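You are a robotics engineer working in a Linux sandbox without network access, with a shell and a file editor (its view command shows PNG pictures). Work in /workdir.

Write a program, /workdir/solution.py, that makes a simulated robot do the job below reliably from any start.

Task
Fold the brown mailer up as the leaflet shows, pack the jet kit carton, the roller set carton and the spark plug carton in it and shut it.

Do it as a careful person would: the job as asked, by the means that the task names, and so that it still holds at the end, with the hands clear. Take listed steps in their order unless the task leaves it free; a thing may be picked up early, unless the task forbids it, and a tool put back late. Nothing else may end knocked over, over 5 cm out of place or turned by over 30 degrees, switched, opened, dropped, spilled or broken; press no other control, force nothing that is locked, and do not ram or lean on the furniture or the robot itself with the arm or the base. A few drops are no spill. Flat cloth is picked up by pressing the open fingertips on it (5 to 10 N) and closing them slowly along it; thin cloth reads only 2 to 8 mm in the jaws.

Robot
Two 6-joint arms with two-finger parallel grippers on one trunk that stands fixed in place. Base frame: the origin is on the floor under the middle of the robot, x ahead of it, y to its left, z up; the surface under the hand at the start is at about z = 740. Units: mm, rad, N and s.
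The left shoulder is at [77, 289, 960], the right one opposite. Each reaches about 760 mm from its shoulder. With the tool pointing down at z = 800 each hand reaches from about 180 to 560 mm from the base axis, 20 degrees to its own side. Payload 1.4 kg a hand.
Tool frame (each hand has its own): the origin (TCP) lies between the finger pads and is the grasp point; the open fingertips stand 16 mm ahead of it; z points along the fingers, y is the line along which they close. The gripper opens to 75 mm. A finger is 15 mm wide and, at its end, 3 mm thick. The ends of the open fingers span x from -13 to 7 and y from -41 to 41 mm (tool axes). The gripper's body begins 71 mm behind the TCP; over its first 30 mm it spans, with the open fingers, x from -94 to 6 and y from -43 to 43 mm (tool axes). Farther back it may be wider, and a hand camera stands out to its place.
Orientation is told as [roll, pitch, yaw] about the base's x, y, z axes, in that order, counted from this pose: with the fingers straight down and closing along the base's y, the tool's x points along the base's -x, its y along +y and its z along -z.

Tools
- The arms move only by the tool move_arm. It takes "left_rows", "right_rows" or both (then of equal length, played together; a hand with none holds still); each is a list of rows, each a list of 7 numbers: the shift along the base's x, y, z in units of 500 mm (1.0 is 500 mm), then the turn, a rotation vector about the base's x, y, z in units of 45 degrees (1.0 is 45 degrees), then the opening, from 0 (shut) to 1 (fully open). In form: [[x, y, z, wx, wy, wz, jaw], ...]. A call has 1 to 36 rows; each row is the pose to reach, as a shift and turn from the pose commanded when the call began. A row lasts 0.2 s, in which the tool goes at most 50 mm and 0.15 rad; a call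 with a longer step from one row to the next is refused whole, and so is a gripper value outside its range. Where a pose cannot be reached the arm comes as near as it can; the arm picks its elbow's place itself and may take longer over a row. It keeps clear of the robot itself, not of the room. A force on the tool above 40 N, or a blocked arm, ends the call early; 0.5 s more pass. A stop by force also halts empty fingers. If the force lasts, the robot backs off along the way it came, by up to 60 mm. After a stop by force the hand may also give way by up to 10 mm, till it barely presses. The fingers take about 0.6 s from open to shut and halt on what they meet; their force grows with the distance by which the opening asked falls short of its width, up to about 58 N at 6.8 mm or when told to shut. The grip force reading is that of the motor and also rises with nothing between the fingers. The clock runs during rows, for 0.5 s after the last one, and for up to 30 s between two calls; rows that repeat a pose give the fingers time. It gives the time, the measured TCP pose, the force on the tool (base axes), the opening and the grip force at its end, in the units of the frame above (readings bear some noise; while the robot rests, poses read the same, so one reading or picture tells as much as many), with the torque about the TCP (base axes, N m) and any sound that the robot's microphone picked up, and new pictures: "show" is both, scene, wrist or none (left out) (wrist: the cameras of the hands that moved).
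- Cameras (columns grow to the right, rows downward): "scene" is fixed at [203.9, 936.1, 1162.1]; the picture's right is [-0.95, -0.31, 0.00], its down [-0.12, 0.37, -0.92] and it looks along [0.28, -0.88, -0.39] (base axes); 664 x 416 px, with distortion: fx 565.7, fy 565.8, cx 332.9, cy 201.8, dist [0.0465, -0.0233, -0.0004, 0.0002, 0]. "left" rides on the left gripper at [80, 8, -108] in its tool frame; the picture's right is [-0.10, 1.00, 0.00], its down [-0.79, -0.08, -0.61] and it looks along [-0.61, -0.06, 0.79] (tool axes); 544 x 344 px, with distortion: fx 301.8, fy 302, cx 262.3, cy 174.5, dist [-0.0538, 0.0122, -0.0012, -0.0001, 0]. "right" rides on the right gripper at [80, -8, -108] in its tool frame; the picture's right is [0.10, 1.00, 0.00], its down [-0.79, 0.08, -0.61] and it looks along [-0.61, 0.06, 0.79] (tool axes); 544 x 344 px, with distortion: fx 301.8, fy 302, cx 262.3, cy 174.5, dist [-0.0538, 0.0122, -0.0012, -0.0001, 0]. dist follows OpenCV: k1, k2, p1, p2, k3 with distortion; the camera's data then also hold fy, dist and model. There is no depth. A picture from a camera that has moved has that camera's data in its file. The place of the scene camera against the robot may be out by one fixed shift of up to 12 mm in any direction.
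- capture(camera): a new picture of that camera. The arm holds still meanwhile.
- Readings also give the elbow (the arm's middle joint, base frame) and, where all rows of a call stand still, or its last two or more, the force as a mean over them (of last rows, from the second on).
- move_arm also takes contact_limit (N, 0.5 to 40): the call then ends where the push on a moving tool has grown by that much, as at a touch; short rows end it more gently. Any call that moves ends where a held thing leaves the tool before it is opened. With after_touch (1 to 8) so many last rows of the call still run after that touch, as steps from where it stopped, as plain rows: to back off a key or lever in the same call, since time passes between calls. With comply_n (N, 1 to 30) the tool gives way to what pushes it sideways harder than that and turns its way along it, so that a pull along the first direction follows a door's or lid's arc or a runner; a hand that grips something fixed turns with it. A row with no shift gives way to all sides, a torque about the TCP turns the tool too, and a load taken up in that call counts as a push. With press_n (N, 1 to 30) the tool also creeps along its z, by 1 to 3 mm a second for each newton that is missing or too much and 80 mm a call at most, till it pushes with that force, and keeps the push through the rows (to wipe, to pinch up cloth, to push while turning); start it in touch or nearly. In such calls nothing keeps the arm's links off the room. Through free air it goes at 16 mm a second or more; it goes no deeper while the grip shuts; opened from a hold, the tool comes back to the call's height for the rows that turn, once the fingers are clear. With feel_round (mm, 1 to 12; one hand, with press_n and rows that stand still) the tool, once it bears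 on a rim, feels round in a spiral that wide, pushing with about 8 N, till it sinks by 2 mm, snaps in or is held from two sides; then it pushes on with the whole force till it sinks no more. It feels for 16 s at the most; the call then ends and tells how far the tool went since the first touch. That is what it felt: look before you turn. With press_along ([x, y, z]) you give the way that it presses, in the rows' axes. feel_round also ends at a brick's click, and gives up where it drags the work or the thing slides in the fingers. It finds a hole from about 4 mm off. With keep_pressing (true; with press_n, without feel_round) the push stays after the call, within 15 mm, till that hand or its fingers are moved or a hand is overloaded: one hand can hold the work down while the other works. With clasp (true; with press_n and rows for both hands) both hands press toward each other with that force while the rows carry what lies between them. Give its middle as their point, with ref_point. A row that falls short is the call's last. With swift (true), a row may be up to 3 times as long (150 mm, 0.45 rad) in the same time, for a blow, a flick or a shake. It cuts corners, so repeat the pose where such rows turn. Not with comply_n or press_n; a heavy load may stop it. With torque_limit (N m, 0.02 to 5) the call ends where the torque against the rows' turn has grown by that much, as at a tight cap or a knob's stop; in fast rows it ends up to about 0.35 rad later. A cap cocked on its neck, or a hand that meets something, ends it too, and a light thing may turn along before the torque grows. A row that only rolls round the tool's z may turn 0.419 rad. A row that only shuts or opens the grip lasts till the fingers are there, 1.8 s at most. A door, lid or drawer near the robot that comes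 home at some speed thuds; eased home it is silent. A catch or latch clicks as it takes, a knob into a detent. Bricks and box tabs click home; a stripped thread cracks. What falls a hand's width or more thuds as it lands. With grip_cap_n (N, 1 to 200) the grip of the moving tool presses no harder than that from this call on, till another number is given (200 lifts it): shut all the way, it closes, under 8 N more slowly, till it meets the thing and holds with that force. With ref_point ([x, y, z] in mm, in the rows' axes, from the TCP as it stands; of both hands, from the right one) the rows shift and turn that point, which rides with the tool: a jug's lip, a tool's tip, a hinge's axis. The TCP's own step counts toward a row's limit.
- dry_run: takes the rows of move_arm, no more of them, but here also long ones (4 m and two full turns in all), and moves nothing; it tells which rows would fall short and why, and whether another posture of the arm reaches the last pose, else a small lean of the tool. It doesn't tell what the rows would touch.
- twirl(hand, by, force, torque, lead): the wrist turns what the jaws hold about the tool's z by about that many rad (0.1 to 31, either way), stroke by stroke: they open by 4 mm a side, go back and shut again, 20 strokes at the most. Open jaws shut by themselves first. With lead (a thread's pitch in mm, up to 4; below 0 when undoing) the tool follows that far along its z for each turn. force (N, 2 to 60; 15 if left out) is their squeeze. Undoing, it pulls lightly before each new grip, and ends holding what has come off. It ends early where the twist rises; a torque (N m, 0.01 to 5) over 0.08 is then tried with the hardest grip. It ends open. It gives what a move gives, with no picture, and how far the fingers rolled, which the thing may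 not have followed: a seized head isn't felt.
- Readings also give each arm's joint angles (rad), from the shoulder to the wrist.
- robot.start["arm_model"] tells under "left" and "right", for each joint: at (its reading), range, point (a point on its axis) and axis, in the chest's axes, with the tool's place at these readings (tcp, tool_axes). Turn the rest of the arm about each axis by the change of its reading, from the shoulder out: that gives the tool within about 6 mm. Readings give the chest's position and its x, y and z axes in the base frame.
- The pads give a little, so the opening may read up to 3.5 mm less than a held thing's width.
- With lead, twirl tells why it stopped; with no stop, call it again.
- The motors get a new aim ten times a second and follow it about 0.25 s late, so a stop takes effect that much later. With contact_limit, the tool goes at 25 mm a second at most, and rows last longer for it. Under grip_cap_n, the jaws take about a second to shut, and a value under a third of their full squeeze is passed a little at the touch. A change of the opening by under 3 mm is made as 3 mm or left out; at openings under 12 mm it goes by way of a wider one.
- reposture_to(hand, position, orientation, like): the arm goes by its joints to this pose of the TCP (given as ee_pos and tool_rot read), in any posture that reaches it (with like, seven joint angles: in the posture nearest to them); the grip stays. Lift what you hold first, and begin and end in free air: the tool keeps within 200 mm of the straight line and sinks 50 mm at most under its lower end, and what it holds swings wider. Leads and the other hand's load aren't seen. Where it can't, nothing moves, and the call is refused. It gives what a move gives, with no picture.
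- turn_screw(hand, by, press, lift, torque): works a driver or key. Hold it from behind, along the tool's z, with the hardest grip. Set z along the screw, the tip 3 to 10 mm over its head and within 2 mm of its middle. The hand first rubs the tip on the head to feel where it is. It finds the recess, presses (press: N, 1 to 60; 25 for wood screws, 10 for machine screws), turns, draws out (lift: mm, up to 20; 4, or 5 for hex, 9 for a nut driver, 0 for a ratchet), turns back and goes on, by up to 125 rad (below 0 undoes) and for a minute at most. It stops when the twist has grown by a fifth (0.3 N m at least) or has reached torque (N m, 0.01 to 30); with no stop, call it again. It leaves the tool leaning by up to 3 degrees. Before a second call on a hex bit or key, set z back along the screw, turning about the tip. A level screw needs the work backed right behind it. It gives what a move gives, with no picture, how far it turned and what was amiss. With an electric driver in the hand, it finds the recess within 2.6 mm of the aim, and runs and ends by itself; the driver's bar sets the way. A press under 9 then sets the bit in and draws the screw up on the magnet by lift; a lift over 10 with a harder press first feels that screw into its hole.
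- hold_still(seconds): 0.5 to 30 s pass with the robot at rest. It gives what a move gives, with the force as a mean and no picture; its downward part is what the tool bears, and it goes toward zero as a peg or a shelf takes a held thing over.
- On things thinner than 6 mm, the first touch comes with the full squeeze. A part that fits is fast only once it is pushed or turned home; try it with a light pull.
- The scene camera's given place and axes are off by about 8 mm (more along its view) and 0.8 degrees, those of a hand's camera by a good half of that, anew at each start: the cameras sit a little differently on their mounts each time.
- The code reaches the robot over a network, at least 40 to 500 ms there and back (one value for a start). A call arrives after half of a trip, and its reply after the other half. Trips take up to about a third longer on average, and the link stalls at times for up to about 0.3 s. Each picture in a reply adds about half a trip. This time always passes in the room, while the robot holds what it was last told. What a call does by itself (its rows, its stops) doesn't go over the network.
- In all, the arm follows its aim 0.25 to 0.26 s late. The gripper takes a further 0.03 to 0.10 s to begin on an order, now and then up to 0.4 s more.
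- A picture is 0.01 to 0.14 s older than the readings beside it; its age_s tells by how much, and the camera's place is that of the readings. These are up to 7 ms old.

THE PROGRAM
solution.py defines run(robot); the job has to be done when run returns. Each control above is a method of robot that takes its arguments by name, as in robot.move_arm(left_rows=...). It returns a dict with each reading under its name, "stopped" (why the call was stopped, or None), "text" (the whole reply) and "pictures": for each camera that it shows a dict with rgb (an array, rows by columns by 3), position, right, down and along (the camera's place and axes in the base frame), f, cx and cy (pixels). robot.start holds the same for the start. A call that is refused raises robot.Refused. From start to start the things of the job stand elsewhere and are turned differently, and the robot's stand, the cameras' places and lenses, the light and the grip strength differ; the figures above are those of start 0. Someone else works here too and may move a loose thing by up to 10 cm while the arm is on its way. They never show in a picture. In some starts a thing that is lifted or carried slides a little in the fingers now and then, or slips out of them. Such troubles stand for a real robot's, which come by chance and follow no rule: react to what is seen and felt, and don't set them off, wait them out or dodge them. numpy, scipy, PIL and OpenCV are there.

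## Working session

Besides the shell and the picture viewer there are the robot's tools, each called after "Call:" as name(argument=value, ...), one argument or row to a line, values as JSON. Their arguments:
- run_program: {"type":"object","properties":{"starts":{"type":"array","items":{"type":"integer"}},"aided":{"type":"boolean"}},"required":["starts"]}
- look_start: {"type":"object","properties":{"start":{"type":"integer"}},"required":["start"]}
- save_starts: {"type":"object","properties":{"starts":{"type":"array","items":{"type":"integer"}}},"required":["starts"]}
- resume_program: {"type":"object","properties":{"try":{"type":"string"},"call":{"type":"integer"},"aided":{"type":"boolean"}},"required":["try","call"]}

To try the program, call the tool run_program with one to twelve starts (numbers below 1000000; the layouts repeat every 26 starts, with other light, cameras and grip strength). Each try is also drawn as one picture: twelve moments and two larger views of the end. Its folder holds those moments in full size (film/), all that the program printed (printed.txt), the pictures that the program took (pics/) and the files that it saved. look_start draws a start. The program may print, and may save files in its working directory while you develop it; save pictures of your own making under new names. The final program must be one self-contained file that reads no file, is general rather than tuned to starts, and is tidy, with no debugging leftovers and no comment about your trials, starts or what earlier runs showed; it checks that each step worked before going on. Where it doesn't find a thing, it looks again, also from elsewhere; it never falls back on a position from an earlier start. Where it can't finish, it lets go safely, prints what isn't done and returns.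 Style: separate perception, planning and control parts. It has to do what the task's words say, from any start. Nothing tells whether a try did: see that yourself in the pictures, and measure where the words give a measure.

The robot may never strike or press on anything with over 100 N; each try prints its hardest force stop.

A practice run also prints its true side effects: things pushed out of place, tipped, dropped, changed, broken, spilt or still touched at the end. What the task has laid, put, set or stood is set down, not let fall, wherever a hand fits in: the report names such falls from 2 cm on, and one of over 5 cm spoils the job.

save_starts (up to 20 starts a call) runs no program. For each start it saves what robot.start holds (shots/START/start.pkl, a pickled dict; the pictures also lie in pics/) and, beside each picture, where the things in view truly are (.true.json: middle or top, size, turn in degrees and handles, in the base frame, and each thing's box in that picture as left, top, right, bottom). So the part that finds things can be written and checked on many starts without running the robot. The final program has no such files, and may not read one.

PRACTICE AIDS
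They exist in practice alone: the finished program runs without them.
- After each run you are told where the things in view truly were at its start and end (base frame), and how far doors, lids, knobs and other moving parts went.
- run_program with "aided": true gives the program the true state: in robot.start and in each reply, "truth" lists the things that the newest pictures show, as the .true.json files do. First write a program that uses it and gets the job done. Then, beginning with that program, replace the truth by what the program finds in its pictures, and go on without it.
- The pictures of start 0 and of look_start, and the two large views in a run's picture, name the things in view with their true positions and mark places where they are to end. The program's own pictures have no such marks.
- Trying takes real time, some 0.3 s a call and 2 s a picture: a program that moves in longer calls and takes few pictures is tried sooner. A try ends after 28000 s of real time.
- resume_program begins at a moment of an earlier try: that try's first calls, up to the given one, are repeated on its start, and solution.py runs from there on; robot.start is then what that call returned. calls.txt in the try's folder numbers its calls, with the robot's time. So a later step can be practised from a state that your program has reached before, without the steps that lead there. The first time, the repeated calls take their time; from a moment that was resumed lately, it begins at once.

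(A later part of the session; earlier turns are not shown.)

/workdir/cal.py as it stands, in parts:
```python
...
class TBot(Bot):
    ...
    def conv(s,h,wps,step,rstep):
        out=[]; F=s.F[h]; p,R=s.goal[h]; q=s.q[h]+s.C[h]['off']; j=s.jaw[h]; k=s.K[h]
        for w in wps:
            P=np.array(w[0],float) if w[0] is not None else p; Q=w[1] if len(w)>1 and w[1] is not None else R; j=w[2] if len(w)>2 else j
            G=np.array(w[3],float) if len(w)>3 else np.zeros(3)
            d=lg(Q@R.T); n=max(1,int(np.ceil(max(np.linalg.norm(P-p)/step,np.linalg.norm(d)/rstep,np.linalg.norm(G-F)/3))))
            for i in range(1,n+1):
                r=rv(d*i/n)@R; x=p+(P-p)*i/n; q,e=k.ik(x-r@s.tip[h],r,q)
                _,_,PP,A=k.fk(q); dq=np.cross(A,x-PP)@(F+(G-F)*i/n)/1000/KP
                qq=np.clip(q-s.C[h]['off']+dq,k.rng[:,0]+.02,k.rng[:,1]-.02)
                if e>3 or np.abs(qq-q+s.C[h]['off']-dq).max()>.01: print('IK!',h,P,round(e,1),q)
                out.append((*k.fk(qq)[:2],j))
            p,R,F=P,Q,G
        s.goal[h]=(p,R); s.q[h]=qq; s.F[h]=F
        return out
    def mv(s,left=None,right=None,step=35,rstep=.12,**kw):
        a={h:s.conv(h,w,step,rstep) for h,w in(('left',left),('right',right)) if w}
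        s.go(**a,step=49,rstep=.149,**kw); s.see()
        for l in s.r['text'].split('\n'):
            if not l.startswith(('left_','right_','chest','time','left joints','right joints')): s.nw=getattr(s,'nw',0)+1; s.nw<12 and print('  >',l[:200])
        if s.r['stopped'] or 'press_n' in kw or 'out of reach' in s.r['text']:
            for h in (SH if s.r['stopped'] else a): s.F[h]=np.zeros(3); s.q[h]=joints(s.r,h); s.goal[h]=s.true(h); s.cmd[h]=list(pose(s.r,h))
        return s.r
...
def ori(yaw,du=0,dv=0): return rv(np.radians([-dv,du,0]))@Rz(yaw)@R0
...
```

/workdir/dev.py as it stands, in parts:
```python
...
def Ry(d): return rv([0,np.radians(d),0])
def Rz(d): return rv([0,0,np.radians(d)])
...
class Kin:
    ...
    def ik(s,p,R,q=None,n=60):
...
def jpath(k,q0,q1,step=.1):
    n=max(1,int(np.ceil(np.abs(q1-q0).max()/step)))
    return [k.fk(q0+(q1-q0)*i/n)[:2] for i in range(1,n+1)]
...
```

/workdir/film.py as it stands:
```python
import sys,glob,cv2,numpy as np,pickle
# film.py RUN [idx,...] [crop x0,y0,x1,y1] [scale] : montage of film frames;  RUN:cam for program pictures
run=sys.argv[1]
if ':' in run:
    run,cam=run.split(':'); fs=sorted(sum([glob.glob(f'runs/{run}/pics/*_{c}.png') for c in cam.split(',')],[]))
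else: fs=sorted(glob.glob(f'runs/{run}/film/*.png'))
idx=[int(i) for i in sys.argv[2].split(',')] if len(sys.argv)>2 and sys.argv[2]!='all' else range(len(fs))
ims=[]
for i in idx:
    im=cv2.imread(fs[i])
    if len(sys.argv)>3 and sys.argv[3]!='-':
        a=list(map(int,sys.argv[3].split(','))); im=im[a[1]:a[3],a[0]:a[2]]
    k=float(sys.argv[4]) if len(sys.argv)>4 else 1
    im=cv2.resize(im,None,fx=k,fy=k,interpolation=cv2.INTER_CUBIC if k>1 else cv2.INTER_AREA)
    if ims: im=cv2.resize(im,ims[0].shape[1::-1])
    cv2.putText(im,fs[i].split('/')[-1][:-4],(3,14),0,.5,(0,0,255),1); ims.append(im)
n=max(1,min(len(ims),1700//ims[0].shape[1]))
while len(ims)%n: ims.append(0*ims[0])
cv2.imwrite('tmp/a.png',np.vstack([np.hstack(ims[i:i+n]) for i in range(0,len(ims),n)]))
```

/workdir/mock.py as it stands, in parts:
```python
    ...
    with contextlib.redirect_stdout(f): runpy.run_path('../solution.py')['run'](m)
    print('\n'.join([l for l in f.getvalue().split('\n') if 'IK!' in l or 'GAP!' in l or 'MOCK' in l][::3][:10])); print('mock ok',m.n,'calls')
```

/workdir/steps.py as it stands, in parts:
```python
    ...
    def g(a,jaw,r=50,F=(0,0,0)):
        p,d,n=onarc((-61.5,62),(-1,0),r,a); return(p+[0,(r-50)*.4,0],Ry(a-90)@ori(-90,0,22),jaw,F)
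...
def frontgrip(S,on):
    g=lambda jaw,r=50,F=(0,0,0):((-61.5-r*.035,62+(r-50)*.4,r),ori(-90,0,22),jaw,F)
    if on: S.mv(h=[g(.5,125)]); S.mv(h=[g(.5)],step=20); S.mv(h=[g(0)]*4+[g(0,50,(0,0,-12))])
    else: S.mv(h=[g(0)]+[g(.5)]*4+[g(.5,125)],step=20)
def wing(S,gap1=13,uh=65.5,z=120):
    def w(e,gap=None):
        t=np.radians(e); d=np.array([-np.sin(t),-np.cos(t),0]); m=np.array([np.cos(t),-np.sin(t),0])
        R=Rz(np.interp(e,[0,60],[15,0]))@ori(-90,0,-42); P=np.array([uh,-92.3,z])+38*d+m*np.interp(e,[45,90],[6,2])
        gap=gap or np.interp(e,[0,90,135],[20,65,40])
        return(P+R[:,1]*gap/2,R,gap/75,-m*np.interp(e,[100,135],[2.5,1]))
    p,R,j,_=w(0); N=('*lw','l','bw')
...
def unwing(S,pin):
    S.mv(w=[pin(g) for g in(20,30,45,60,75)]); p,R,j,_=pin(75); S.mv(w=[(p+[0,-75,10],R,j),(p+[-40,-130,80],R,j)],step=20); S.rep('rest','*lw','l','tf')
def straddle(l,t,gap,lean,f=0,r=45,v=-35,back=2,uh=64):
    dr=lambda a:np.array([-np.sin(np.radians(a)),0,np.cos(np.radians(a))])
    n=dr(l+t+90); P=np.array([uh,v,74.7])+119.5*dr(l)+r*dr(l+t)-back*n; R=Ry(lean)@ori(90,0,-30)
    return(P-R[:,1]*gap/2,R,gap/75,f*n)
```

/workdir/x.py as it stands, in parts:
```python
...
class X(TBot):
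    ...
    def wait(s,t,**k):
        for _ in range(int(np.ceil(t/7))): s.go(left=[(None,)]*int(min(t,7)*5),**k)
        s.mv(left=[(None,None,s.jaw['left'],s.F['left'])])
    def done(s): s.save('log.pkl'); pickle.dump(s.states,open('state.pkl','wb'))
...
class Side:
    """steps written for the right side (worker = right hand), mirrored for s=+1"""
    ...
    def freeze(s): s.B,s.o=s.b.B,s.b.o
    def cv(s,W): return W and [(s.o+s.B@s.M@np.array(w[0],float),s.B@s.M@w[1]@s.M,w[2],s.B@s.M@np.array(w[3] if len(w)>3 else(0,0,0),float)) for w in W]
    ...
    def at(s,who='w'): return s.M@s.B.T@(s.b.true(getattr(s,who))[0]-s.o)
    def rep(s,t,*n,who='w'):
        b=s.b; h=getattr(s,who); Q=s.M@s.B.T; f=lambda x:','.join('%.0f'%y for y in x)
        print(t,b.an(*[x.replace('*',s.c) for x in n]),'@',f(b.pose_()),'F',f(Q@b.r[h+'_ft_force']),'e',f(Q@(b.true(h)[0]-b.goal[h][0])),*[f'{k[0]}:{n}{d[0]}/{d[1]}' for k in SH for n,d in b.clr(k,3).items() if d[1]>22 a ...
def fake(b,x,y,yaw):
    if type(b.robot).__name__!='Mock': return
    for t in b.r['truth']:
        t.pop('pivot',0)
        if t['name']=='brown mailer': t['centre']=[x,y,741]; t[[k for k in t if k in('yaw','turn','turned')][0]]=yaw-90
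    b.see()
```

```bash
cd /workdir && head -8 runs/048_start6/printed.txt | cut -c1-90; python3 - <<'E'
from x import *
L=pickle.load(open('runs/048_start6/log.pkl','rb'))
for i,l in enumerate(L):
    A={''.join(w[0] for w in t['name'].split()[2:]):t['now'] for t in l.get('truth',[]) if 'now' in t}
    if l.get('heard') or i in(4,12,13,15,16,17,18): print(184+i,l.get('heard'),{k:A.get(k) for k in('fw','bw','low','lwt','liw','rwt','riw','rlw')})
E
```

```text
shut low90 lwt72 liw108 fw87 bw87 @ 368,-4,-1,0 F 3,2,1 e -1,-3,1 l:lfe1/57 l:low-1/38 l:l
8.8 43.3
shut low90 lwt72 liw108 fw87 bw87 @ 368,-4,-1,0 F 1,1,2 e -1,-2,1 l:low-1/33 l:lwt-1/46 l:
8.6 42.2
shut low90 lwt72 liw108 fw87 bw87 @ 368,-4,-1,0 F 1,-1,2 e -1,-2,1 l:low-1/31 l:lwt-1/46 l
8.6 42.1
open low90 lwt78 liw101 fw87 bw87 @ 367,-4,-1,0 F 1,0,-2 e -4,-2,-3 r:row-1/25 r:rwt-1/32 
off  @ 367,-4,-1,0 F 2,2,1 e -4,-2,-4
188 None {'fw': 87.2, 'bw': None, 'low': 89.7, 'lwt': 78.1, 'liw': 101.2, 'rwt': 83.2, 'riw': 97.2, 'rlw': -0.0}
196 None {'fw': 89.3, 'bw': 87.4, 'low': 89.7, 'lwt': 80.0, 'liw': 99.4, 'rwt': 83.4, 'riw': 96.0, 'rlw': 125.9}
197 click, click {'fw': 89.4, 'bw': 90.1, 'low': 89.7, 'lwt': 80.2, 'liw': 99.1, 'rwt': 83.4, 'riw': 96.0, 'rlw': 166.0}
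199 None {'fw': 89.4, 'bw': 90.0, 'low': 89.7, 'lwt': 80.2, 'liw': 99.1, 'rwt': 83.4, 'riw': 96.0, 'rlw': 165.9}
200 None {'fw': 89.4, 'bw': 90.0, 'low': 89.7, 'lwt': 80.2, 'liw': 99.1, 'rwt': 83.4, 'riw': 96.0, 'rlw': 124.2}
201 None {'fw': 89.4, 'bw': 89.8, 'low': 89.7, 'lwt': 80.2, 'liw': 99.1, 'rwt': 83.4, 'riw': None, 'rlw': 98.4}
202 None {'fw': 89.4, 'bw': 89.8, 'low': 89.7, 'lwt': 80.2, 'liw': 99.1, 'rwt': 83.4, 'riw': None, 'rlw': 98.4}
```

```bash
cd /workdir
cat >> x.py <<'E'
def jmv(S,who,w):
    b=S.b; h=getattr(S,who); p,R,j,_=S.cv([w])[0]; k=b.K[h]; off=b.C[h]['off']; best=None
    for roll in(0,1.5,-1.5):
        q=k.at.copy(); q[5]=roll; q,e=k.ik(p-R@b.tip[h],R,q)
        if best is None or e<best[1]: best=(q,e)
    if best[1]>2: print('IK! jmv',best)
    b.mv(**{h:[(x+Q@b.tip[h],Q,j) for x,Q in jpath(k,b.q[h]+off,best[0],.09)]})
E
sed -i "s/print('IK!',h,P,round(e,1),q)/s.ni=getattr(s,'ni',0)+1; s.ni%5==1 and s.ni<25 and print('IK!',h,P,round(e,1),q)/" cal.py; sed -i 's/\[::3\]\[:10\]/[:10]/' mock.py
cat > solution.py <<'E'
import sys; sys.path.insert(0,'/workdir')
from steps import *
def run(robot):
    b=X(robot,6,'048_start6'); T=Side(b,-1); S=Side(b,1); N=('l','tf','llw','rlw','fw')
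    jmv(T,'w',((-70,-150,130),ori(90,0,-22),.5)); jmv(S,'w',((-30,-190,130),ori(-85,0,-42),.3))
    frontgrip(S,1); pin=wing(S,16,63); frontgrip(S,0)
    st=lambda t,f=1,**k:straddle(0,t,np.interp(t,[0,90],[20,70]),np.interp(t,[0,60,110],[5,-10,-30]),3.5*f,back=np.interp(t,[45,90],[6,2]),uh=62,v=-40,**k)
    p,R,j,_=st(0)
    T.mv(w=[((0,-130,220),R,j),(p+[18,-80,0],R,j),(p+[18,0,0],R,j)])
    for a,c in((0,30),(30,60),(60,90),(90,112)):
        T.mv(w=[st(t) for t in np.linspace(a,c,6)],step=8); S.mv(w=[pin(13,0,(5*max(0,np.cos(np.radians(c))),0,0))]); T.rep(c,*N)
    b.wait(5); p,R,j,_=st(50,0); T.mv(w=[st(t,0) for t in(100,80,60,50)]+[(p+[0,-100,10],R,j)],show='both'); S.mv(w=[pin(16)]); unwing(S,pin); T.rep('free',*N)
    b.done()
E
python3 mock.py 048_start6 203
```

```text
IK! right [460.21 -44.76 978.33] 0.0 [ 0.45  0.81  0.64  1.51  1.07 -1.03]
mock ok 26 calls
```

Call:
resume_program(
  try="runs/048_start6",
  call=203,
  aided=true,
)

```text
start 6: the program ran to its end; ended at 575 s after 26 calls; force stops 0; side effects: none; picture: runs/049_start6/film.png
truly, at the start (base frame, mm): brown mailer middle [373.0, 85.0, 741.0], turned -98.0 degrees; jet kit carton middle [424.0, 412.0, 748.0], turned 46.0 degrees; brown mailer inside top [377.0, 85.0, 743.0], turned -98.0 degrees; roller set carton middle [499.0, -298.0, 749.0], turned 95.0 degrees; spark plug carton middle [353.0, -313.0, 750.0], turned 102.0 degrees; brown mailer right inner wall middle [344.0, -132.0, 741.0], turned to 0.0 degrees (shut 90.0, open 0.0); brown mailer front wall middle [276.0, 98.0, 741.0], turned to 0.0 degrees (shut 90.0, open 0.0); brown mailer right wall top middle [349.0, -93.0, 741.0], turned to 0.0 degrees (shut 90.0, open 0.0); brown mailer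 right outer wall middle [355.0, -53.0, 741.0], turned to 0.0 degrees (shut 90.0, open 0.0); brown mailer right front ear middle [260.0, -28.0, 741.0], turned to -0.0 degrees (shut 90.0, open 0.0); brown mailer left front ear middle [295.0, 225.0, 741.0], turned to -0.0 degrees (shut 90.0, open 0.0); brown mailer left outer wall middle [392.0, 224.0, 741.0], turned to 0.0 degrees (shut 90.0, open 0.0); brown mailer right back ear middle [452.0, -54.0, 741.0], turned to 0.0 degrees (shut 90.0, open 0.0); brown mailer back wall middle [471.0, 72.0, 741.0], turned to -0.0 degrees (shut 90.0, open 0.0); brown mailer left wall top middle [397.0, 264.0, 741.0], turned to 0.0 degrees (shut 90.0, open 0.0); brown mailer left back ear middle [486.0, 199.0, 741.0], turned to 0.0 degrees (shut 90.0, open 0.0)
truly, at the end (base frame, mm): brown mailer middle [282.0, -17.0, 741.0], turned -94.0 degrees; jet kit carton middle [424.0, 412.0, 748.0], turned 46.0 degrees; roller set carton middle [499.0, -298.0, 749.0], turned 95.0 degrees; brown mailer left lid wing middle [343.0, 98.0, 874.0], turned to 10.1 degrees (shut 90.0, open 0.0); brown mailer tuck flap middle [335.0, -21.0, 967.0], turned to 1.4 degrees (shut 90.0, open 0.0); brown mailer right lid wing middle [306.0, -107.0, 873.0], turned to 98.1 degrees (shut 90.0, open 0.0); brown mailer lid middle [339.0, -21.0, 874.0], turned to 1.3 degrees (shut 90.0, open 0.0); brown mailer left wall top middle [289.0, 83.0, 815.0], turned to 80.3 degrees (shut 90.0, open 0.0); brown mailer left outer wall middle [289.0, 86.0, 778.0], turned to 89.7 degrees (shut 90.0, open 0.0); brown mailer left inner wall middle [289.0, 79.0, 780.0], turned to 99.1 degrees (shut 90.0, open 0.0); brown mailer right wall top middle [274.0, -117.0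, 815.0], turned to 83.4 degrees (shut 90.0, open 0.0); brown mailer left front ear middle [256.0, 85.0, 776.0], turned to 89.6 degrees (shut 90.0, open 0.0); brown mailer right back ear middle [307.0, -119.0, 776.0], turned to 89.6 degrees (shut 90.0, open 0.0); brown mailer right inner wall middle [274.0, -113.0, 779.0], turned to 96.0 degrees (shut 90.0, open 0.0); brown mailer right outer wall middle [274.0, -120.0, 778.0], turned to 89.7 degrees (shut 90.0, open 0.0); brown mailer back wall middle [342.0, -22.0, 778.0], turned to 91.0 degrees (shut 90.0, open 0.0)
truly, parts that move: brown mailer right inner wall turns from 90 (shut) to 0 (open) degrees: 0 at the start, 0 to 97.5 on the way, 96 at the end; brown mailer front wall turns from 90 (shut) to 0 (open) degrees: 0 at the start, 0 to 91 on the way, 90.7 at the end; brown mailer right wall top turns from 90 (shut) to 0 (open) degrees: 0 at the start, 0 to 83.4 on the way, 83.4 at the end; brown mailer right outer wall turns from 90 (shut) to 0 (open) degrees: 0 at the start, 0 to 90.1 on the way, 89.7 at the end; brown mailer right front ear turns from 90 (shut) to 0 (open) degrees: -0 at the start, -0 to 89.7 on the way, 89.6 at the end; brown mailer left front ear turns from 90 (shut) to 0 (open) degrees: -0 at the start, -0 to 89.6 on the way, 89.6 at the end; brown mailer left outer wall turns from 90 (shut) to 0 (open) degrees: 0 at the start, 0 to 89.9 on the way, 89.7 at the end; brown mailer right back ear turns from 90 (shut) to 0 (open) degrees: 0 at the start, 0 to 89.7 on the way, 89.6 at the end
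45 llw13 l6 bw90 @ 360,-3,-1,2 F 4,-3,-1 e 1,-2,-2
90 llw20 l8 bw90 @ 360,-3,-1,2 F 2,-4,2 e 17,-9,3
135 llw25 l8 bw90 @ 359,-4,-1,2 F 1,-4,1 e 14,-9,3 l:llw-1/46
pinch llw16 l8 bw91 @ 358,-4,-1,2 F -0,-2,-0 e 8,-7,1 l:l-1/39 l:llw-1/46 r:rlw0/102
16.1 0.0
IK! right [460.21 -44.76 978.33] 0.0 [ 0.45  0.81  0.64  1.51  1.07 -1.03]
30 l4 tf1 llw10 rlw98 fw91 @ 323,-19,1,0 F 3,-1,1 e -25,-4,-12 r:tf1/42
60 l6 tf1 llw10 rlw98 fw91 @ 306,-25,-6,0 F 2,1,1 e -19,-7,-17 r:tf0/66
90 l9 tf3 llw10 rlw98 fw91 @ 292,-25,-12,0 F 2,0,2 e -11,-7,-16 r:tf-1/60
112 l2 tf1 llw10 rlw98 fw91 @ 285,-18,-5,9 F 0,1,1 e -4,-6,-9
rest llw10 l1 tf1 @ 282,-17,-4,0 F -4,2,-1 e -3,2,-3
free l1 tf1 llw10 rlw98 fw91 @ 282,-17,-4,0 F 0,0,0 e -3,-1,-3
```

```bash
cd /workdir && sed -i 's/np.array(\[uh,-92.3,z\])+38\*d/np.array([uh-np.interp(e,[0,15,70,110],[0,10,10,0]),-92.3,z])+np.interp(e,[90,135],[46,38])*d/; s/-m\*np.interp(e,\[100,135\],\[2.5,1\])/-m*np.interp(e,[40,100,135],[3.5,2.5,1])/' steps.py && sed -i '/jmv/d; s/    frontgrip(S,1); pin/    pin/' solution.py && python3 mock.py 049_start6 208
```

```text
Traceback (most recent call last):
  File "/workdir/mock.py", line 29, in <module>
    with contextlib.redirect_stdout(f): runpy.run_path('../solution.py')['run'](m)
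                                        ~~~~~~~~~~~~~~~~~~~~~~~~~~~~~~~~~~~~~~~^^^
  File "../solution.py", line 4, in run
    b=X(robot,6,'048_start6'); T=Side(b,-1); S=Side(b,1); N=('l','tf','llw','rlw','fw')
  File "/workdir/x.py", line 10, in __init__
    st=min(st,key=lambda x:abs(x['time']-s.r['time']))
ValueError: min() iterable argument is empty
```

```bash
cd /workdir && sed -i 's/048_start6/049_start6/' solution.py && python3 mock.py 049_start6 208
```

```text
mock ok 21 calls
```

Call:
resume_program(
  try="runs/049_start6",
  call=208,
  aided=true,
)

```text
start 6: the program ran to its end; ended at 576 s after 21 calls; force stops 0; side effects: spares box flap is still touched; picture: runs/050_start6/film.png
truly, at the start (base frame, mm): brown mailer middle [373.0, 85.0, 741.0], turned -98.0 degrees; jet kit carton middle [424.0, 412.0, 748.0], turned 46.0 degrees; brown mailer inside top [377.0, 85.0, 743.0], turned -98.0 degrees; roller set carton middle [499.0, -298.0, 749.0], turned 95.0 degrees; spark plug carton middle [353.0, -313.0, 750.0], turned 102.0 degrees; brown mailer right inner wall middle [344.0, -132.0, 741.0], turned to 0.0 degrees (shut 90.0, open 0.0); brown mailer front wall middle [276.0, 98.0, 741.0], turned to 0.0 degrees (shut 90.0, open 0.0); brown mailer right wall top middle [349.0, -93.0, 741.0], turned to 0.0 degrees (shut 90.0, open 0.0); brown mailer right outer wall middle [355.0, -53.0, 741.0], turned to 0.0 degrees (shut 90.0, open 0.0); brown mailer right front ear middle [260.0, -28.0, 741.0], turned to -0.0 degrees (shut 90.0, open 0.0); brown mailer left front ear middle [295.0, 225.0, 741.0], turned to -0.0 degrees (shut 90.0, open 0.0); brown mailer left outer wall middle [392.0, 224.0, 741.0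], turned to 0.0 degrees (shut 90.0, open 0.0); brown mailer right back ear middle [452.0, -54.0, 741.0], turned to 0.0 degrees (shut 90.0, open 0.0); brown mailer back wall middle [471.0, 72.0, 741.0], turned to -0.0 degrees (shut 90.0, open 0.0); brown mailer left wall top middle [397.0, 264.0, 741.0], turned to 0.0 degrees (shut 90.0, open 0.0); brown mailer left back ear middle [486.0, 199.0, 741.0], turned to 0.0 degrees (shut 90.0, open 0.0)
truly, at the end (base frame, mm): brown mailer middle [360.0, -7.0, 741.0], turned -102.0 degrees; jet kit carton middle [424.0, 412.0, 748.0], turned 46.0 degrees; brown mailer inside top [364.0, -8.0, 743.0], turned -102.0 degrees; spark plug carton middle [353.0, -313.0, 750.0], turned 102.0 degrees; brown mailer tuck flap middle [391.0, -13.0, 964.0], turned to 12.5 degrees (shut 90.0, open 0.0); brown mailer lid middle [410.0, -18.0, 874.0], turned to 7.2 degrees (shut 90.0, open 0.0); brown mailer right lid wing middle [365.0, -98.0, 870.0], turned to 98.1 degrees (shut 90.0, open 0.0); brown mailer left lid wing middle [403.0, 72.0, 870.0], turned to 103.4 degrees (shut 90.0, open 0.0); brown mailer left wall top middle [381.0, 91.0, 815.0], turned to 80.3 degrees (shut 90.0, open 0.0); brown mailer right wall top middle [338.0, -105.0, 815.0], turned to 83.5 degrees (shut 90.0, open 0.0); brown mailer left outer wall middle [382.0, 94.0, 778.0], turned to 89.7 degrees (shut 90.0, open 0.0); brown mailer left inner wall middle [380.0, 87.0, 780.0], turned to 99.1 degrees (shut 90.0, open 0.0); brown mailer back wall middle [419.0, -20.0, 778.0], turned to 91.0 degrees (shut 90.0, open 0.0); brown mailer right back ear middle [371.0, -112.0, 776.0], turned to 89.6 degrees (shut 90.0, open 0.0); brown mailer right inner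 wall middle [339.0, -101.0, 779.0], turned to 95.9 degrees (shut 90.0, open 0.0); brown mailer right outer wall middle [338.0, -108.0, 778.0], turned to 89.7 degrees (shut 90.0, open 0.0)
truly, parts that move: brown mailer right inner wall turns from 90 (shut) to 0 (open) degrees: 0 at the start, 0 to 96 on the way, 95.9 at the end; brown mailer front wall turns from 90 (shut) to 0 (open) degrees: 0 at the start, 0 to 91 on the way, 89.5 at the end; brown mailer right wall top turns from 90 (shut) to 0 (open) degrees: 0 at the start, 0 to 83.5 on the way, 83.5 at the end; brown mailer right outer wall turns from 90 (shut) to 0 (open) degrees: 0 at the start, 0 to 89.7 on the way, 89.7 at the end; brown mailer right front ear turns from 90 (shut) to 0 (open) degrees: -0 at the start, -0 to 89.6 on the way, 89.6 at the end; brown mailer left front ear turns from 90 (shut) to 0 (open) degrees: -0 at the start, -0 to 89.6 on the way, 89.6 at the end; brown mailer left outer wall turns from 90 (shut) to 0 (open) degrees: 0 at the start, 0 to 89.7 on the way, 89.7 at the end; brown mailer right back ear turns from 90 (shut) to 0 (open) degrees: 0 at the start, 0 to 89.6 on the way, 89.6 at the end
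45 llw43 l5 bw90 @ 359,-2,-0,2 F 3,-1,-1 e -6,1,-3 r:fw-1/30
90 llw94 l1 bw90 @ 359,-2,-0,1 F -2,-1,1 e -3,1,3 r:fw-1/30
135 llw134 l-2 bw90 @ 359,-2,-1,0 F -2,-2,0 e -2,-2,1
pinch llw161 l-0 bw90 @ 359,-3,-1,0 F -1,-0,0 e -5,-3,-3 l:tf2/121
15.9 0.4
30 l10 tf3 llw172 rlw98 fw90 @ 369,2,-11,3 F 2,0,1 e -19,-3,-10
60 l13 tf6 llw172 rlw98 fw90 @ 371,2,-11,3 F 3,1,2 e -4,-3,-5
90 l18 tf15 llw172 rlw98 fw90 @ 364,6,-10,0 F 2,0,4 e 1,-3,0 l:l-1/39 l:llw-1/40 r:tf-1/58
112 l18 tf26 llw172 rlw98 fw90 @ 363,6,-11,0 F 1,-1,5 e 8,-6,6 l:l-1/54 l:llw-1/28 r:tf-1/63
  > stopped in row 8 (left hand): the held thing left the tool; the commanded pose is now the measured one
rest llw103 l7 tf12 @ 360,-7,-12,0 F -0,1,-1 e -1,2,-2
free l7 tf12 llw103 rlw98 fw90 @ 360,-7,-12,0 F -0,0,-0 e 0,0,0
```

```bash
cd /workdir
cat >> steps.py <<'E'
def tuckgrip(l,t,jaw,out=0,f=0,uh=61.5):
    dr=lambda a:np.array([-np.sin(np.radians(a)),0,np.cos(np.radians(a))])
    R=Ry(-(l+t))@ori(90,0,-45); P=np.array([uh,-52,74.7])+119.5*dr(l)+30*dr(l+t)
    return(P-out*R[:,2],R,jaw,-f*dr(l+90))
E
cat > solution.py <<'E'
import sys; sys.path.insert(0,'/workdir')
from steps import *
def run(robot):
    b=X(robot,6,'050_start6'); T=Side(b,-1); S=Side(b,1); N=('l','tf','llw','rlw','fw','bw')
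    b.mv(right=[(b.goal['right'][0]+[-25,-90,20],None)])
    jmv(T,'h',((-70,160,130),ori(-90,0,22),.5)); T.freeze(); frontgrip(T,1)
    T.B=Rz(0); T.o=np.array([360,0,740.]); T.mv(h=[((-63,62,50),ori(-90,0,22),0,(0,0,-1))]*3+[((-63,62,50),ori(-90,0,22),0,(0,0,-15))],step=8); fake(b,360,0,0); T.freeze()
    l,t=b.A['l'],b.A['tf']; g=tuckgrip
    T.mv(w=[g(l,t,.6,75)]); T.mv(w=[g(l,t,.6)]); T.mv(w=[g(l,t,0)]*3); T.rep('grip',*N)
    for a,c in((0,.33),(.33,.66),(.66,1)):
        T.mv(w=[g(l+(-20-l)*x,t+(116-t)*x,0,0,2.8) for x in np.linspace(a,c,8)]); T.rep(c,*N)
    b.wait(5); T.mv(w=[g(-20+14*x,116-46*x,0) for x in np.linspace(0,1,8)]); T.mv(w=[g(-6,70,.5)]*4+[g(-6,70,.5,80)]); T.rep('rest',*N)
    frontgrip(T,0); H=ori(0,-15,28); jmv(T,'h',((-30,150,130),H,0)); T.freeze()
    T.mv(h=[((-10,101,90),H,0)]); T.mv(h=[((-10,101,75),H,0),((-10,101,75),H,0,(0,0,-15))],step=5); T.rep('hold',*N,who='h')
    b.done()
E
python3 mock.py 050_start6 229
```

```text
IK! right [424.63 -52.   932.23] 6.0 [ 0.63  0.44  2.75 -1.54  1.42 -1.52]
IK! right [428.44 -52.   927.6 ] 88.6 [ 0.62  0.61  2.76 -1.54  1.41 -1.59]
mock ok 20 calls
```

```bash
cd /workdir && sed -i 's/\[360,0,740.\]/[395,0,740.]/; s/fake(b,360/fake(b,395/; s/l+(-20-l)/l+(-30-l)/; s/g(-20+14\*x/g(-30+18*x/; s/g(-6,70/g(-12,70/g' solution.py && python3 mock.py 050_start6 229
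```

```text
mock ok 20 calls
```

Call:
resume_program(
  try="runs/050_start6",
  call=229,
  aided=true,
)

```text
start 6: the program ran to its end; ended at 626 s after 20 calls; force stops 0; side effects: spares box left side is still touched; picture: runs/051_start6/film.png
truly, at the start (base frame, mm): brown mailer middle [373.0, 85.0, 741.0], turned -98.0 degrees; jet kit carton middle [424.0, 412.0, 748.0], turned 46.0 degrees; brown mailer inside top [377.0, 85.0, 743.0], turned -98.0 degrees; roller set carton middle [499.0, -298.0, 749.0], turned 95.0 degrees; spark plug carton middle [353.0, -313.0, 750.0], turned 102.0 degrees; brown mailer right inner wall middle [344.0, -132.0, 741.0], turned to 0.0 degrees (shut 90.0, open 0.0); brown mailer front wall middle [276.0, 98.0, 741.0], turned to 0.0 degrees (shut 90.0, open 0.0); brown mailer right wall top middle [349.0, -93.0, 741.0], turned to 0.0 degrees (shut 90.0, open 0.0); brown mailer right outer wall middle [355.0, -53.0, 741.0], turned to 0.0 degrees (shut 90.0, open 0.0); brown mailer right front ear middle [260.0, -28.0, 741.0], turned to -0.0 degrees (shut 90.0, open 0.0); brown mailer left front ear middle [295.0, 225.0, 741.0], turned to -0.0 degrees (shut 90.0, open 0.0); brown mailer left outer wall middle [392.0, 224.0, 741.0], turned to 0.0 degrees (shut 90.0, open 0.0); brown mailer right back ear middle [452.0, -54.0, 741.0], turned to 0.0 degrees (shut 90.0, open 0.0); brown mailer back wall middle [471.0, 72.0, 741.0], turned to -0.0 degrees (shut 90.0, open 0.0); brown mailer left wall top middle [397.0, 264.0, 741.0], turned to 0.0 degrees (shut 90.0, open 0.0); brown mailer left back ear middle [486.0, 199.0, 741.0], turned to 0.0 degrees (shut 90.0, open 0.0)
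truly, at the end (base frame, mm): brown mailer middle [414.0, -22.0, 742.0], turned -90.0 degrees; jet kit carton middle [424.0, 412.0, 748.0], turned 46.0 degrees; brown mailer inside top [418.0, -22.0, 743.0], turned -90.0 degrees; spark plug carton middle [353.0, -313.0, 750.0], turned 102.0 degrees; brown mailer left wall top middle [415.0, 78.0, 815.0], turned to 80.3 degrees (shut 90.0, open 0.0); brown mailer left outer wall middle [415.0, 81.0, 778.0], turned to 89.7 degrees (shut 90.0, open 0.0); brown mailer left inner wall middle [415.0, 74.0, 780.0], turned to 99.0 degrees (shut 90.0, open 0.0); brown mailer left front ear middle [380.0, 78.0, 777.0], turned to 89.6 degrees (shut 90.0, open 0.0); brown mailer left lid wing middle [453.0, 63.0, 876.0], turned to 103.3 degrees (shut 90.0, open 0.0); brown mailer right lid wing middle [452.0, -111.0, 876.0], turned to 98.3 degrees (shut 90.0, open 0.0); brown mailer front wall middle [352.0, -22.0, 778.0], turned to 89.0 degrees (shut 90.0, open 0.0); brown mailer tuck flap middle [454.0, -22.0, 952.0], turned to 58.9 degrees (shut 90.0, open 0.0); brown mailer lid middle [479.0, -23.0, 874.0], turned to -1.5 degrees (shut 90.0, open 0.0); brown mailer back wall middle [476.0, -23.0, 778.0], turned to 89.1 degrees (shut 90.0, open 0.0); brown mailer right wall top middle [414.0, -123.0, 815.0], turned to 83.5 degrees (shut 90.0, open 0.0); brown mailer right inner wall middle [414.0, -119.0, 779.0], turned to 95.9 degrees (shut 90.0, open 0.0)
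truly, parts that move: brown mailer right inner wall turns from 90 (shut) to 0 (open) degrees: 0 at the start, 0 to 96 on the way, 95.9 at the end; brown mailer front wall turns from 90 (shut) to 0 (open) degrees: 0 at the start, 0 to 91 on the way, 89 at the end; brown mailer right wall top turns from 90 (shut) to 0 (open) degrees: 0 at the start, 0 to 83.5 on the way, 83.5 at the end; brown mailer right outer wall turns from 90 (shut) to 0 (open) degrees: 0 at the start, 0 to 89.7 on the way, 89.7 at the end; brown mailer right front ear turns from 90 (shut) to 0 (open) degrees: -0 at the start, -0 to -0 on the way, -0 at the end; brown mailer left front ear turns from 90 (shut) to 0 (open) degrees: -0 at the start, -0 to 89.6 on the way, 89.6 at the end; brown mailer left outer wall turns from 90 (shut) to 0 (open) degrees: 0 at the start, 0 to 89.7 on the way, 89.7 at the end; brown mailer right back ear turns from 90 (shut) to 0 (open) degrees: 0 at the start, 0 to 0 on the way, 0 at the end
  > the left forearm leant on something, up to 6 N
  > the left forearm leant on something, up to 7 N
  > the left forearm leant on something, up to 7 N
grip l6 tf11 llw103 rlw98 fw89 bw91 @ 402,-18,-2,0 F 1,-0,1 e -0,0,1 r:tf-1/28
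0.33 l2 tf41 llw103 rlw98 fw88 bw87 @ 403,-18,-2,0 F 1,-0,3 e 0,-1,1
0.66 l-9 tf76 llw103 rlw98 fw88 bw85 @ 403,-18,-1,0 F -2,-0,2 e -0,-2,1
1 l-8 tf101 llw103 rlw98 fw88 bw84 @ 414,-13,1,0 F -8,-2,8 e -7,6,7 r:tf-1/28 r:rlw-1/37
rest l-2 tf59 llw103 rlw98 fw88 bw89 @ 413,-14,1,1 F 2,2,-1 e 2,-1,0
hold l-2 tf59 llw103 rlw98 fw89 bw89 @ 414,-22,-0,0 F 3,-1,14 e -3,5,-4
```

```bash
cd /workdir && cat > solution.py <<'E'
import sys; sys.path.insert(0,'/workdir')
from steps import *
def run(robot):
    b=X(robot,6,'051_start6'); T=Side(b,-1); N=('l','tf','llw','rlw','fw','bw')
    dr=lambda a:np.array([-np.sin(np.radians(a)),0,np.cos(np.radians(a))]); O=np.array([62,-25,74.7])
    def st(l,t,r=40):
        lean=min(-5,90-l-t/2); R=Ry(lean)@ori(90,0,-30); n=dr(l+t+90); P=O+119.5*dr(l)+r*dr(l+t)-2*n; m=dr(l+90)
        gap=np.clip(((P-O)@m+1.5)/(R[:,1]@m),0,75); Ft=4*np.clip((t-59)/42,0,1); Fl=max(0,(170-Ft*(r+119.5*np.cos(np.radians(t))))/85)*(l>10)
        return(P-R[:,1]*gap/2,R,gap/75,Ft*n+Fl*m)
    p,R,j,_=st(-2,59)
    T.mv(w=[(p+[-50,-110,20],None or Ry(-30)@ori(90,0,-35),.7),(p+[0,-70,40],R,.7),(p+[0,0,30],R,.7)])
    P=np.array([(-2,59),(12,85),(30,100),(48,112),(62,112),(72,106)])
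    for a,c in zip(P,P[1:]): T.mv(w=[st(*x) for x in np.linspace(a,c,6)],step=6); T.rep(c,*N)
    b.wait(3); T.rep('w',*N)
    p,R,j,_=st(72,106); A=p-R[:,1]*j*37.5; s=np.linalg.norm(A-O)
    def top(l,gap,F): Q=Ry(-12)@ori(90,0,-30); return(O+s*dr(l)+Q[:,1]*gap/2,Q,gap/75,F*dr(l+90))
    T.mv(w=[top(72,60,2),top(80,65,2)],step=6); T.rep(80,*N)
    for F in(2,5,9): T.mv(w=[top(90,65,F)]*2,step=6); T.rep(F,*N)
    b.wait(6); p,Q,j,_=top(90,65,0); T.mv(w=[(p,Q,j),(p+[-20,-40,110],Q,j)],step=10); T.rep('free',*N); b.wait(20); T.rep('later',*N)
    b.done()
E
python3 mock.py 051_start6 249
```

```text
mock ok 19 calls
```

Call:
resume_program(
  try="runs/051_start6",
  call=249,
  aided=true,
)

```text
start 6: the program ran to its end; ended at 688 s after 19 calls; force stops 0; side effects: none; picture: runs/052_start6/film.png
truly, at the start (base frame, mm): brown mailer middle [373.0, 85.0, 741.0], turned -98.0 degrees; jet kit carton middle [424.0, 412.0, 748.0], turned 46.0 degrees; brown mailer inside top [377.0, 85.0, 743.0], turned -98.0 degrees; roller set carton middle [499.0, -298.0, 749.0], turned 95.0 degrees; spark plug carton middle [353.0, -313.0, 750.0], turned 102.0 degrees; brown mailer right inner wall middle [344.0, -132.0, 741.0], turned to 0.0 degrees (shut 90.0, open 0.0); brown mailer front wall middle [276.0, 98.0, 741.0], turned to 0.0 degrees (shut 90.0, open 0.0); brown mailer right wall top middle [349.0, -93.0, 741.0], turned to 0.0 degrees (shut 90.0, open 0.0); brown mailer right outer wall middle [355.0, -53.0, 741.0], turned to 0.0 degrees (shut 90.0, open 0.0); brown mailer right front ear middle [260.0, -28.0, 741.0], turned to -0.0 degrees (shut 90.0, open 0.0); brown mailer left front ear middle [295.0, 225.0, 741.0],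 turned to -0.0 degrees (shut 90.0, open 0.0); brown mailer left outer wall middle [392.0, 224.0, 741.0], turned to 0.0 degrees (shut 90.0, open 0.0); brown mailer right back ear middle [452.0, -54.0, 741.0], turned to 0.0 degrees (shut 90.0, open 0.0); brown mailer back wall middle [471.0, 72.0, 741.0], turned to -0.0 degrees (shut 90.0, open 0.0); brown mailer left wall top middle [397.0, 264.0, 741.0], turned to 0.0 degrees (shut 90.0, open 0.0); brown mailer left back ear middle [486.0, 199.0, 741.0], turned to 0.0 degrees (shut 90.0, open 0.0)
truly, at the end (base frame, mm): brown mailer middle [467.0, -7.0, 741.0], turned -75.0 degrees; jet kit carton middle [424.0, 412.0, 748.0], turned 46.0 degrees; brown mailer inside top [470.0, -6.0, 743.0], turned -75.0 degrees; roller set carton middle [499.0, -298.0, 749.0], turned 95.0 degrees; spark plug carton middle [353.0, -313.0, 750.0], turned 102.0 degrees; brown mailer left outer wall middle [440.0, 93.0, 778.0], turned to 89.7 degrees (shut 90.0, open 0.0); brown mailer left inner wall middle [442.0, 87.0, 780.0], turned to 98.9 degrees (shut 90.0, open 0.0); brown mailer left wall top middle [441.0, 90.0, 815.0], turned to 80.5 degrees (shut 90.0, open 0.0); brown mailer left lid wing middle [449.0, 77.0, 849.0], turned to 103.1 degrees (shut 90.0, open 0.0); brown mailer tuck flap middle [428.0, -17.0, 906.0], turned to 66.5 degrees (shut 90.0, open 0.0); brown mailer front wall middle [407.0, -22.0, 778.0], turned to 89.4 degrees (shut 90.0, open 0.0); brown mailer right lid wing middle [492.0, -91.0, 848.0], turned to 98.1 degrees (shut 90.0, open 0.0); brown mailer lid middle [492.0, 0.0, 864.0], turned to 33.7 degrees (shut 90.0, open 0.0); brown mailer back wall middle [525.0, 9.0, 778.0], turned to 91.0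 degrees (shut 90.0, open 0.0); brown mailer right inner wall middle [491.0, -100.0, 779.0], turned to 95.8 degrees (shut 90.0, open 0.0)
truly, parts that move: brown mailer right inner wall turns from 90 (shut) to 0 (open) degrees: 0 at the start, 0 to 95.9 on the way, 95.8 at the end; brown mailer front wall turns from 90 (shut) to 0 (open) degrees: 0 at the start, 0 to 89.6 on the way, 89.4 at the end; brown mailer right wall top turns from 90 (shut) to 0 (open) degrees: 0 at the start, 0 to 83.6 on the way, 83.6 at the end; brown mailer right outer wall turns from 90 (shut) to 0 (open) degrees: 0 at the start, 0 to 89.7 on the way, 89.7 at the end; brown mailer right front ear turns from 90 (shut) to 0 (open) degrees: -0 at the start, -0 to -0 on the way, -0 at the end; brown mailer left front ear turns from 90 (shut) to 0 (open) degrees: -0 at the start, -0 to -0 on the way, -0 at the end; brown mailer left outer wall turns from 90 (shut) to 0 (open) degrees: 0 at the start, 0 to 89.7 on the way, 89.7 at the end; brown mailer right back ear turns from 90 (shut) to 0 (open) degrees: 0 at the start, 0 to 0 on the way, 0 at the end
[12 85] l11 tf84 llw103 rlw98 fw89 bw91 @ 414,-22,-0,0 F 1,1,2 e -0,-1,-1
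[ 30 100] l10 tf94 llw103 rlw98 fw89 bw91 @ 414,-22,-0,0 F -1,-3,12 e 26,-0,29
[ 48 112] l6 tf114 llw103 rlw98 fw89 bw89 @ 414,-22,-0,0 F -3,-5,15 e 51,1,56
[ 62 112] l22 tf114 llw103 rlw98 fw89 bw90 @ 432,-17,10,0 F -3,-3,11 e 53,11,64
[ 72 106] l33 tf114 llw103 rlw98 fw89 bw87 @ 433,-17,10,0 F -5,-5,14 e 50,10,70
w l60 tf73 llw103 rlw98 fw89 bw91 @ 461,-9,14,0 F 1,-1,4 e 27,4,29
80 l65 tf75 llw103 rlw98 fw89 bw91 @ 465,-8,15,0 F 1,-0,3 e -6,-4,-4
2 l66 tf80 llw103 rlw98 fw89 bw91 @ 465,-7,15,0 F -0,-0,2 e -5,-5,-3
5 l36 tf67 llw103 rlw98 fw89 bw91 @ 466,-7,15,0 F -0,-0,1 e -17,-15,-17 r:tf-1/67
9 l36 tf67 llw103 rlw98 fw89 bw91 @ 466,-7,15,0 F 0,-0,1 e -31,-27,-30
free l34 tf66 llw103 rlw98 fw89 bw91 @ 467,-7,15,0 F -0,1,-1 e -2,-1,-3
later l34 tf66 llw103 rlw98 fw89 bw91 @ 467,-7,15,0 F 0,0,-0 e -2,-1,-2
```

```bash
cd /workdir && ls runs/052_start6/film | tr '\n' ' '; python3 film.py 052_start6 5,7,9 200,0,640,400 1.2; sed -n 250,258p runs/052_start6/calls.txt | cut -d' ' -f1,2 | tr '\n' ';'; python3 - <<'E'
from x import *
L=pickle.load(open('runs/052_start6/log.pkl','rb'))
for l in L[:8]: print(np.array(l['left_ft_force']),np.array(l['left_ee_pos']),np.array(l['right_ft_force']),np.array(l['right_ee_pos']),l['right_opening'],l['right_grip_force'])
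E
```

```text
00_574s.png 01_574s.png 02_604s.png 03_604s.png 04_604s.png 05_639s.png 06_639s.png 07_679s.png 08_679s.png 09_679s.png 10_688s.png 11_688s.png 250 628.8;251 632.5;252 635.3;253 638.5;254 640.4;255 642.3;256 646.0;257 646.8;258 648.9;[ 1.5 -0.4 13.5] [399.2  91.4 823.4] [2.  0.5 0.8] [ 402.5 -139.7  982.2] 37.2 0.1
[ 0.9 -0.6 12.9] [399.3  91.9 823.3] [-5.4 -1.8 -3.2] [ 458.9  -57.9 1005.4] 52.0 0.0
[ 1.6 -0.2 12.9] [399.3  91.9 823.3] [0.8 0.7 2.3] [426.4 -58.5 945.2] 41.1 0.1
[ 0.  -1.7 13.4] [399.5  91.9 823.1] [-1.1 -3.  11.5] [426.9 -57.7 940.3] 44.2 0.0
[ 0.6 -1.3 13.6] [399.6  92.  823. ] [-2.9 -5.  14.6] [436.8 -55.7 931.2] 48.1 3.9
[-0.1 -0.3 13.9] [398.5  92.2 823.1] [-2.7 -3.3 10.6] [427.7 -46.2 914.9] 47.8 2.6
[ 1.2  0.8 13.6] [398.5  92.2 823.1] [-5.1 -4.6 14.2] [418.5 -46.4 902.3] 51.2 1.6
[-0.9 -0.6  0.4] [363.  120.4 784.6] [ 1.1 -0.7  2.6] [396.9 -51.6 863.5] 51.0 0.9
```

View /workdir/tmp/a.png

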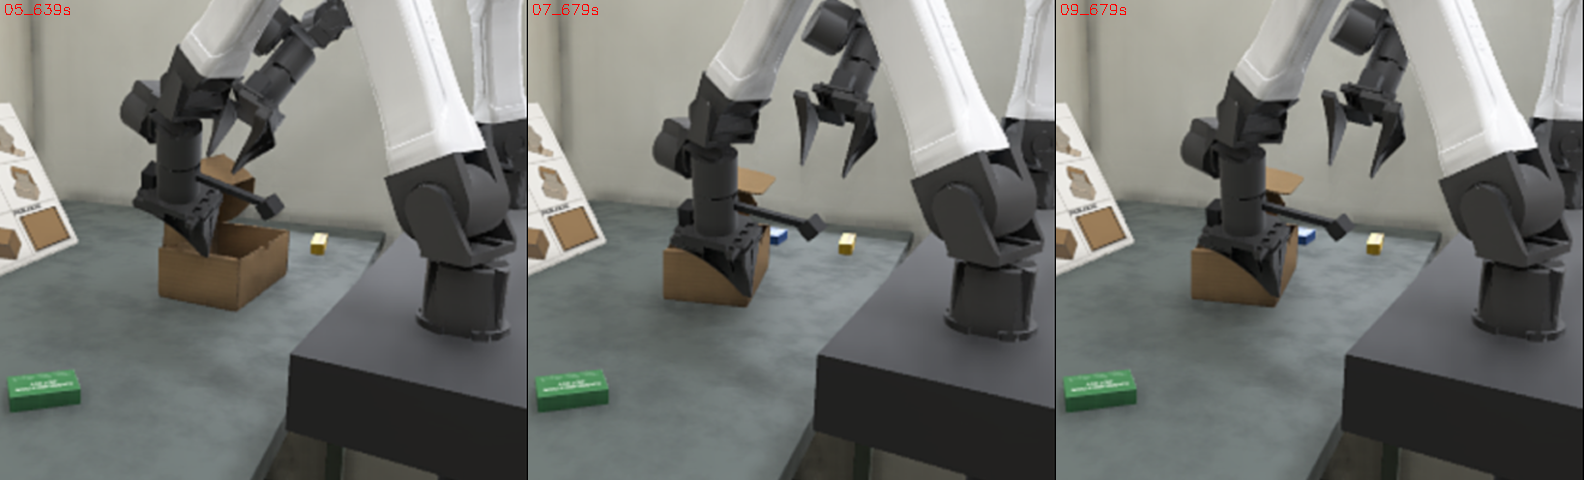

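```bash
cd /workdir && sed -i 's/lean=min(-5,90-l-t\/2)/lean=min(-3,90-l-t\/2)/; s/(R\[:,1\]@m),0,75)/(R[:,1]@m)+np.interp(l,[30,60],[25,2]),0,75)/; s/,R,\.7)/,R,.85)/g' solution.py && python3 mock.py 051_start6 249
```

```text
mock ok 19 calls
```

Call:
resume_program(
  try="runs/051_start6",
  call=249,
  aided=true,
)

```text
start 6: the program ran to its end; ended at 688 s after 19 calls; force stops 0; side effects: spares box lid is still touched; spares box flap is still touched; picture: runs/053_start6/film.png
truly, at the start (base frame, mm): brown mailer middle [373.0, 85.0, 741.0], turned -98.0 degrees; jet kit carton middle [424.0, 412.0, 748.0], turned 46.0 degrees; brown mailer inside top [377.0, 85.0, 743.0], turned -98.0 degrees; roller set carton middle [499.0, -298.0, 749.0], turned 95.0 degrees; spark plug carton middle [353.0, -313.0, 750.0], turned 102.0 degrees; brown mailer right inner wall middle [344.0, -132.0, 741.0], turned to 0.0 degrees (shut 90.0, open 0.0); brown mailer front wall middle [276.0, 98.0, 741.0], turned to 0.0 degrees (shut 90.0, open 0.0); brown mailer right wall top middle [349.0, -93.0, 741.0], turned to 0.0 degrees (shut 90.0, open 0.0); brown mailer right outer wall middle [355.0, -53.0, 741.0], turned to 0.0 degrees (shut 90.0, open 0.0); brown mailer right front ear middle [260.0, -28.0, 741.0], turned to -0.0 degrees (shut 90.0, open 0.0); brown mailer left front ear middle [295.0, 225.0, 741.0], turned to -0.0 degrees (shut 90.0, open 0.0); brown mailer left outer wall middle [392.0, 224.0, 741.0], turned to 0.0 degrees (shut 90.0, open 0.0); brown mailer right back ear middle [452.0, -54.0, 741.0], turned to 0.0 degrees (shut 90.0, open 0.0); brown mailer back wall middle [471.0, 72.0, 741.0], turned to -0.0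 degrees (shut 90.0, open 0.0); brown mailer left wall top middle [397.0, 264.0, 741.0], turned to 0.0 degrees (shut 90.0, open 0.0); brown mailer left back ear middle [486.0, 199.0, 741.0], turned to 0.0 degrees (shut 90.0, open 0.0)
truly, at the end (base frame, mm): brown mailer middle [327.0, -50.0, 747.0], turned -91.0 degrees; jet kit carton middle [424.0, 412.0, 748.0], turned 46.0 degrees; roller set carton middle [499.0, -298.0, 749.0], turned 95.0 degrees; brown mailer tuck flap middle [336.0, -47.0, 914.0], turned to 111.0 degrees (shut 90.0, open 0.0); brown mailer lid middle [377.0, -49.0, 875.0], turned to 16.9 degrees (shut 90.0, open 0.0); brown mailer right lid wing middle [349.0, -136.0, 871.0], turned to 98.1 degrees (shut 90.0, open 0.0); brown mailer left outer wall middle [331.0, 54.0, 781.0], turned to 89.7 degrees (shut 90.0, open 0.0); brown mailer left inner wall middle [331.0, 47.0, 783.0], turned to 98.9 degrees (shut 90.0, open 0.0); brown mailer left wall top middle [333.0, 51.0, 818.0], turned to 80.4 degrees (shut 90.0, open 0.0); brown mailer right wall top middle [328.0, -149.0, 823.0], turned to 83.6 degrees (shut 90.0, open 0.0); brown mailer left front ear middle [297.0, 51.0, 782.0], turned to 89.6 degrees (shut 90.0, open 0.0); brown mailer left lid wing middle [353.0, 38.0, 867.0], turned to 103.1 degrees (shut 90.0, open 0.0); brown mailer right inner wall middle [327.0, -146.0, 787.0], turned to 95.8 degrees (shut 90.0, open 0.0); brown mailer back wall middle [390.0, -51.0, 781.0], turned to 90.3 degrees (shut 90.0, open 0.0); brown mailer right outer wall middle [326.0, -153.0, 787.0], turned to 89.7 degrees (shut 90.0, open 0.0); brown mailer right back ear middle [360.0, -151.0, 783.0], turned to 89.6 degrees (shut 90.0, open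 0.0)
truly, parts that move: brown mailer right inner wall turns from 90 (shut) to 0 (open) degrees: 0 at the start, 0 to 95.9 on the way, 95.8 at the end; brown mailer front wall turns from 90 (shut) to 0 (open) degrees: 0 at the start, 0 to 89.4 on the way, 89.4 at the end; brown mailer right wall top turns from 90 (shut) to 0 (open) degrees: 0 at the start, 0 to 83.6 on the way, 83.6 at the end; brown mailer right outer wall turns from 90 (shut) to 0 (open) degrees: 0 at the start, 0 to 89.7 on the way, 89.7 at the end; brown mailer right front ear turns from 90 (shut) to 0 (open) degrees: -0 at the start, -0 to -0 on the way, -0 at the end; brown mailer left front ear turns from 90 (shut) to 0 (open) degrees: -0 at the start, -0 to 89.6 on the way, 89.6 at the end; brown mailer left outer wall turns from 90 (shut) to 0 (open) degrees: 0 at the start, 0 to 89.7 on the way, 89.7 at the end; brown mailer right back ear turns from 90 (shut) to 0 (open) degrees: 0 at the start, 0 to 89.6 on the way, 89.6 at the end
[12 85] l11 tf86 llw103 rlw98 fw89 bw91 @ 414,-22,-0,0 F 2,0,3 e -2,-1,-3
[ 30 100] l24 tf104 llw103 rlw98 fw89 bw91 @ 414,-22,-0,0 F 0,1,3 e 4,-2,-1
[ 48 112] l22 tf114 llw103 rlw98 fw89 bw91 @ 414,-22,-0,0 F 2,1,4 e 16,-2,7
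[ 62 112] l36 tf114 llw103 rlw98 fw89 bw91 @ 414,-22,-1,0 F 0,-3,6 e 17,-2,13
[ 72 106] l44 tf114 llw103 rlw98 fw89 bw91 @ 413,-22,-1,0 F -2,-2,5 e 18,-2,19
w l44 tf114 llw103 rlw98 fw89 bw91 @ 413,-22,-1,0 F -1,-2,5 e 18,-3,19
80 l27 tf109 llw103 rlw98 fw89 bw91 @ 412,-22,-1,0 F 2,-3,9 e 45,2,34
2 l31 tf114 llw103 rlw98 fw89 bw91 @ 412,-22,-1,0 F 1,-5,10 e 47,2,37 r:tf-1/80
5 l31 tf114 llw103 rlw98 fw89 bw91 @ 412,-22,-1,0 F 1,-4,12 e 46,2,35 r:tf-1/80
9 l32 tf114 llw103 rlw98 fw89 bw91 @ 412,-22,-1,0 F -2,-5,15 e 45,1,32 r:tf-1/80
  > stopped in row 11 (right hand): the held thing left the tool; the commanded pose is now the measured one
free l17 tf111 llw103 rlw98 fw89 bw91 @ 327,-51,-1,4 F 0,-0,0 e 0,0,0
later l17 tf111 llw103 rlw98 fw89 bw90 @ 327,-50,-1,3 F 0,0,1 e 0,-0,0
```

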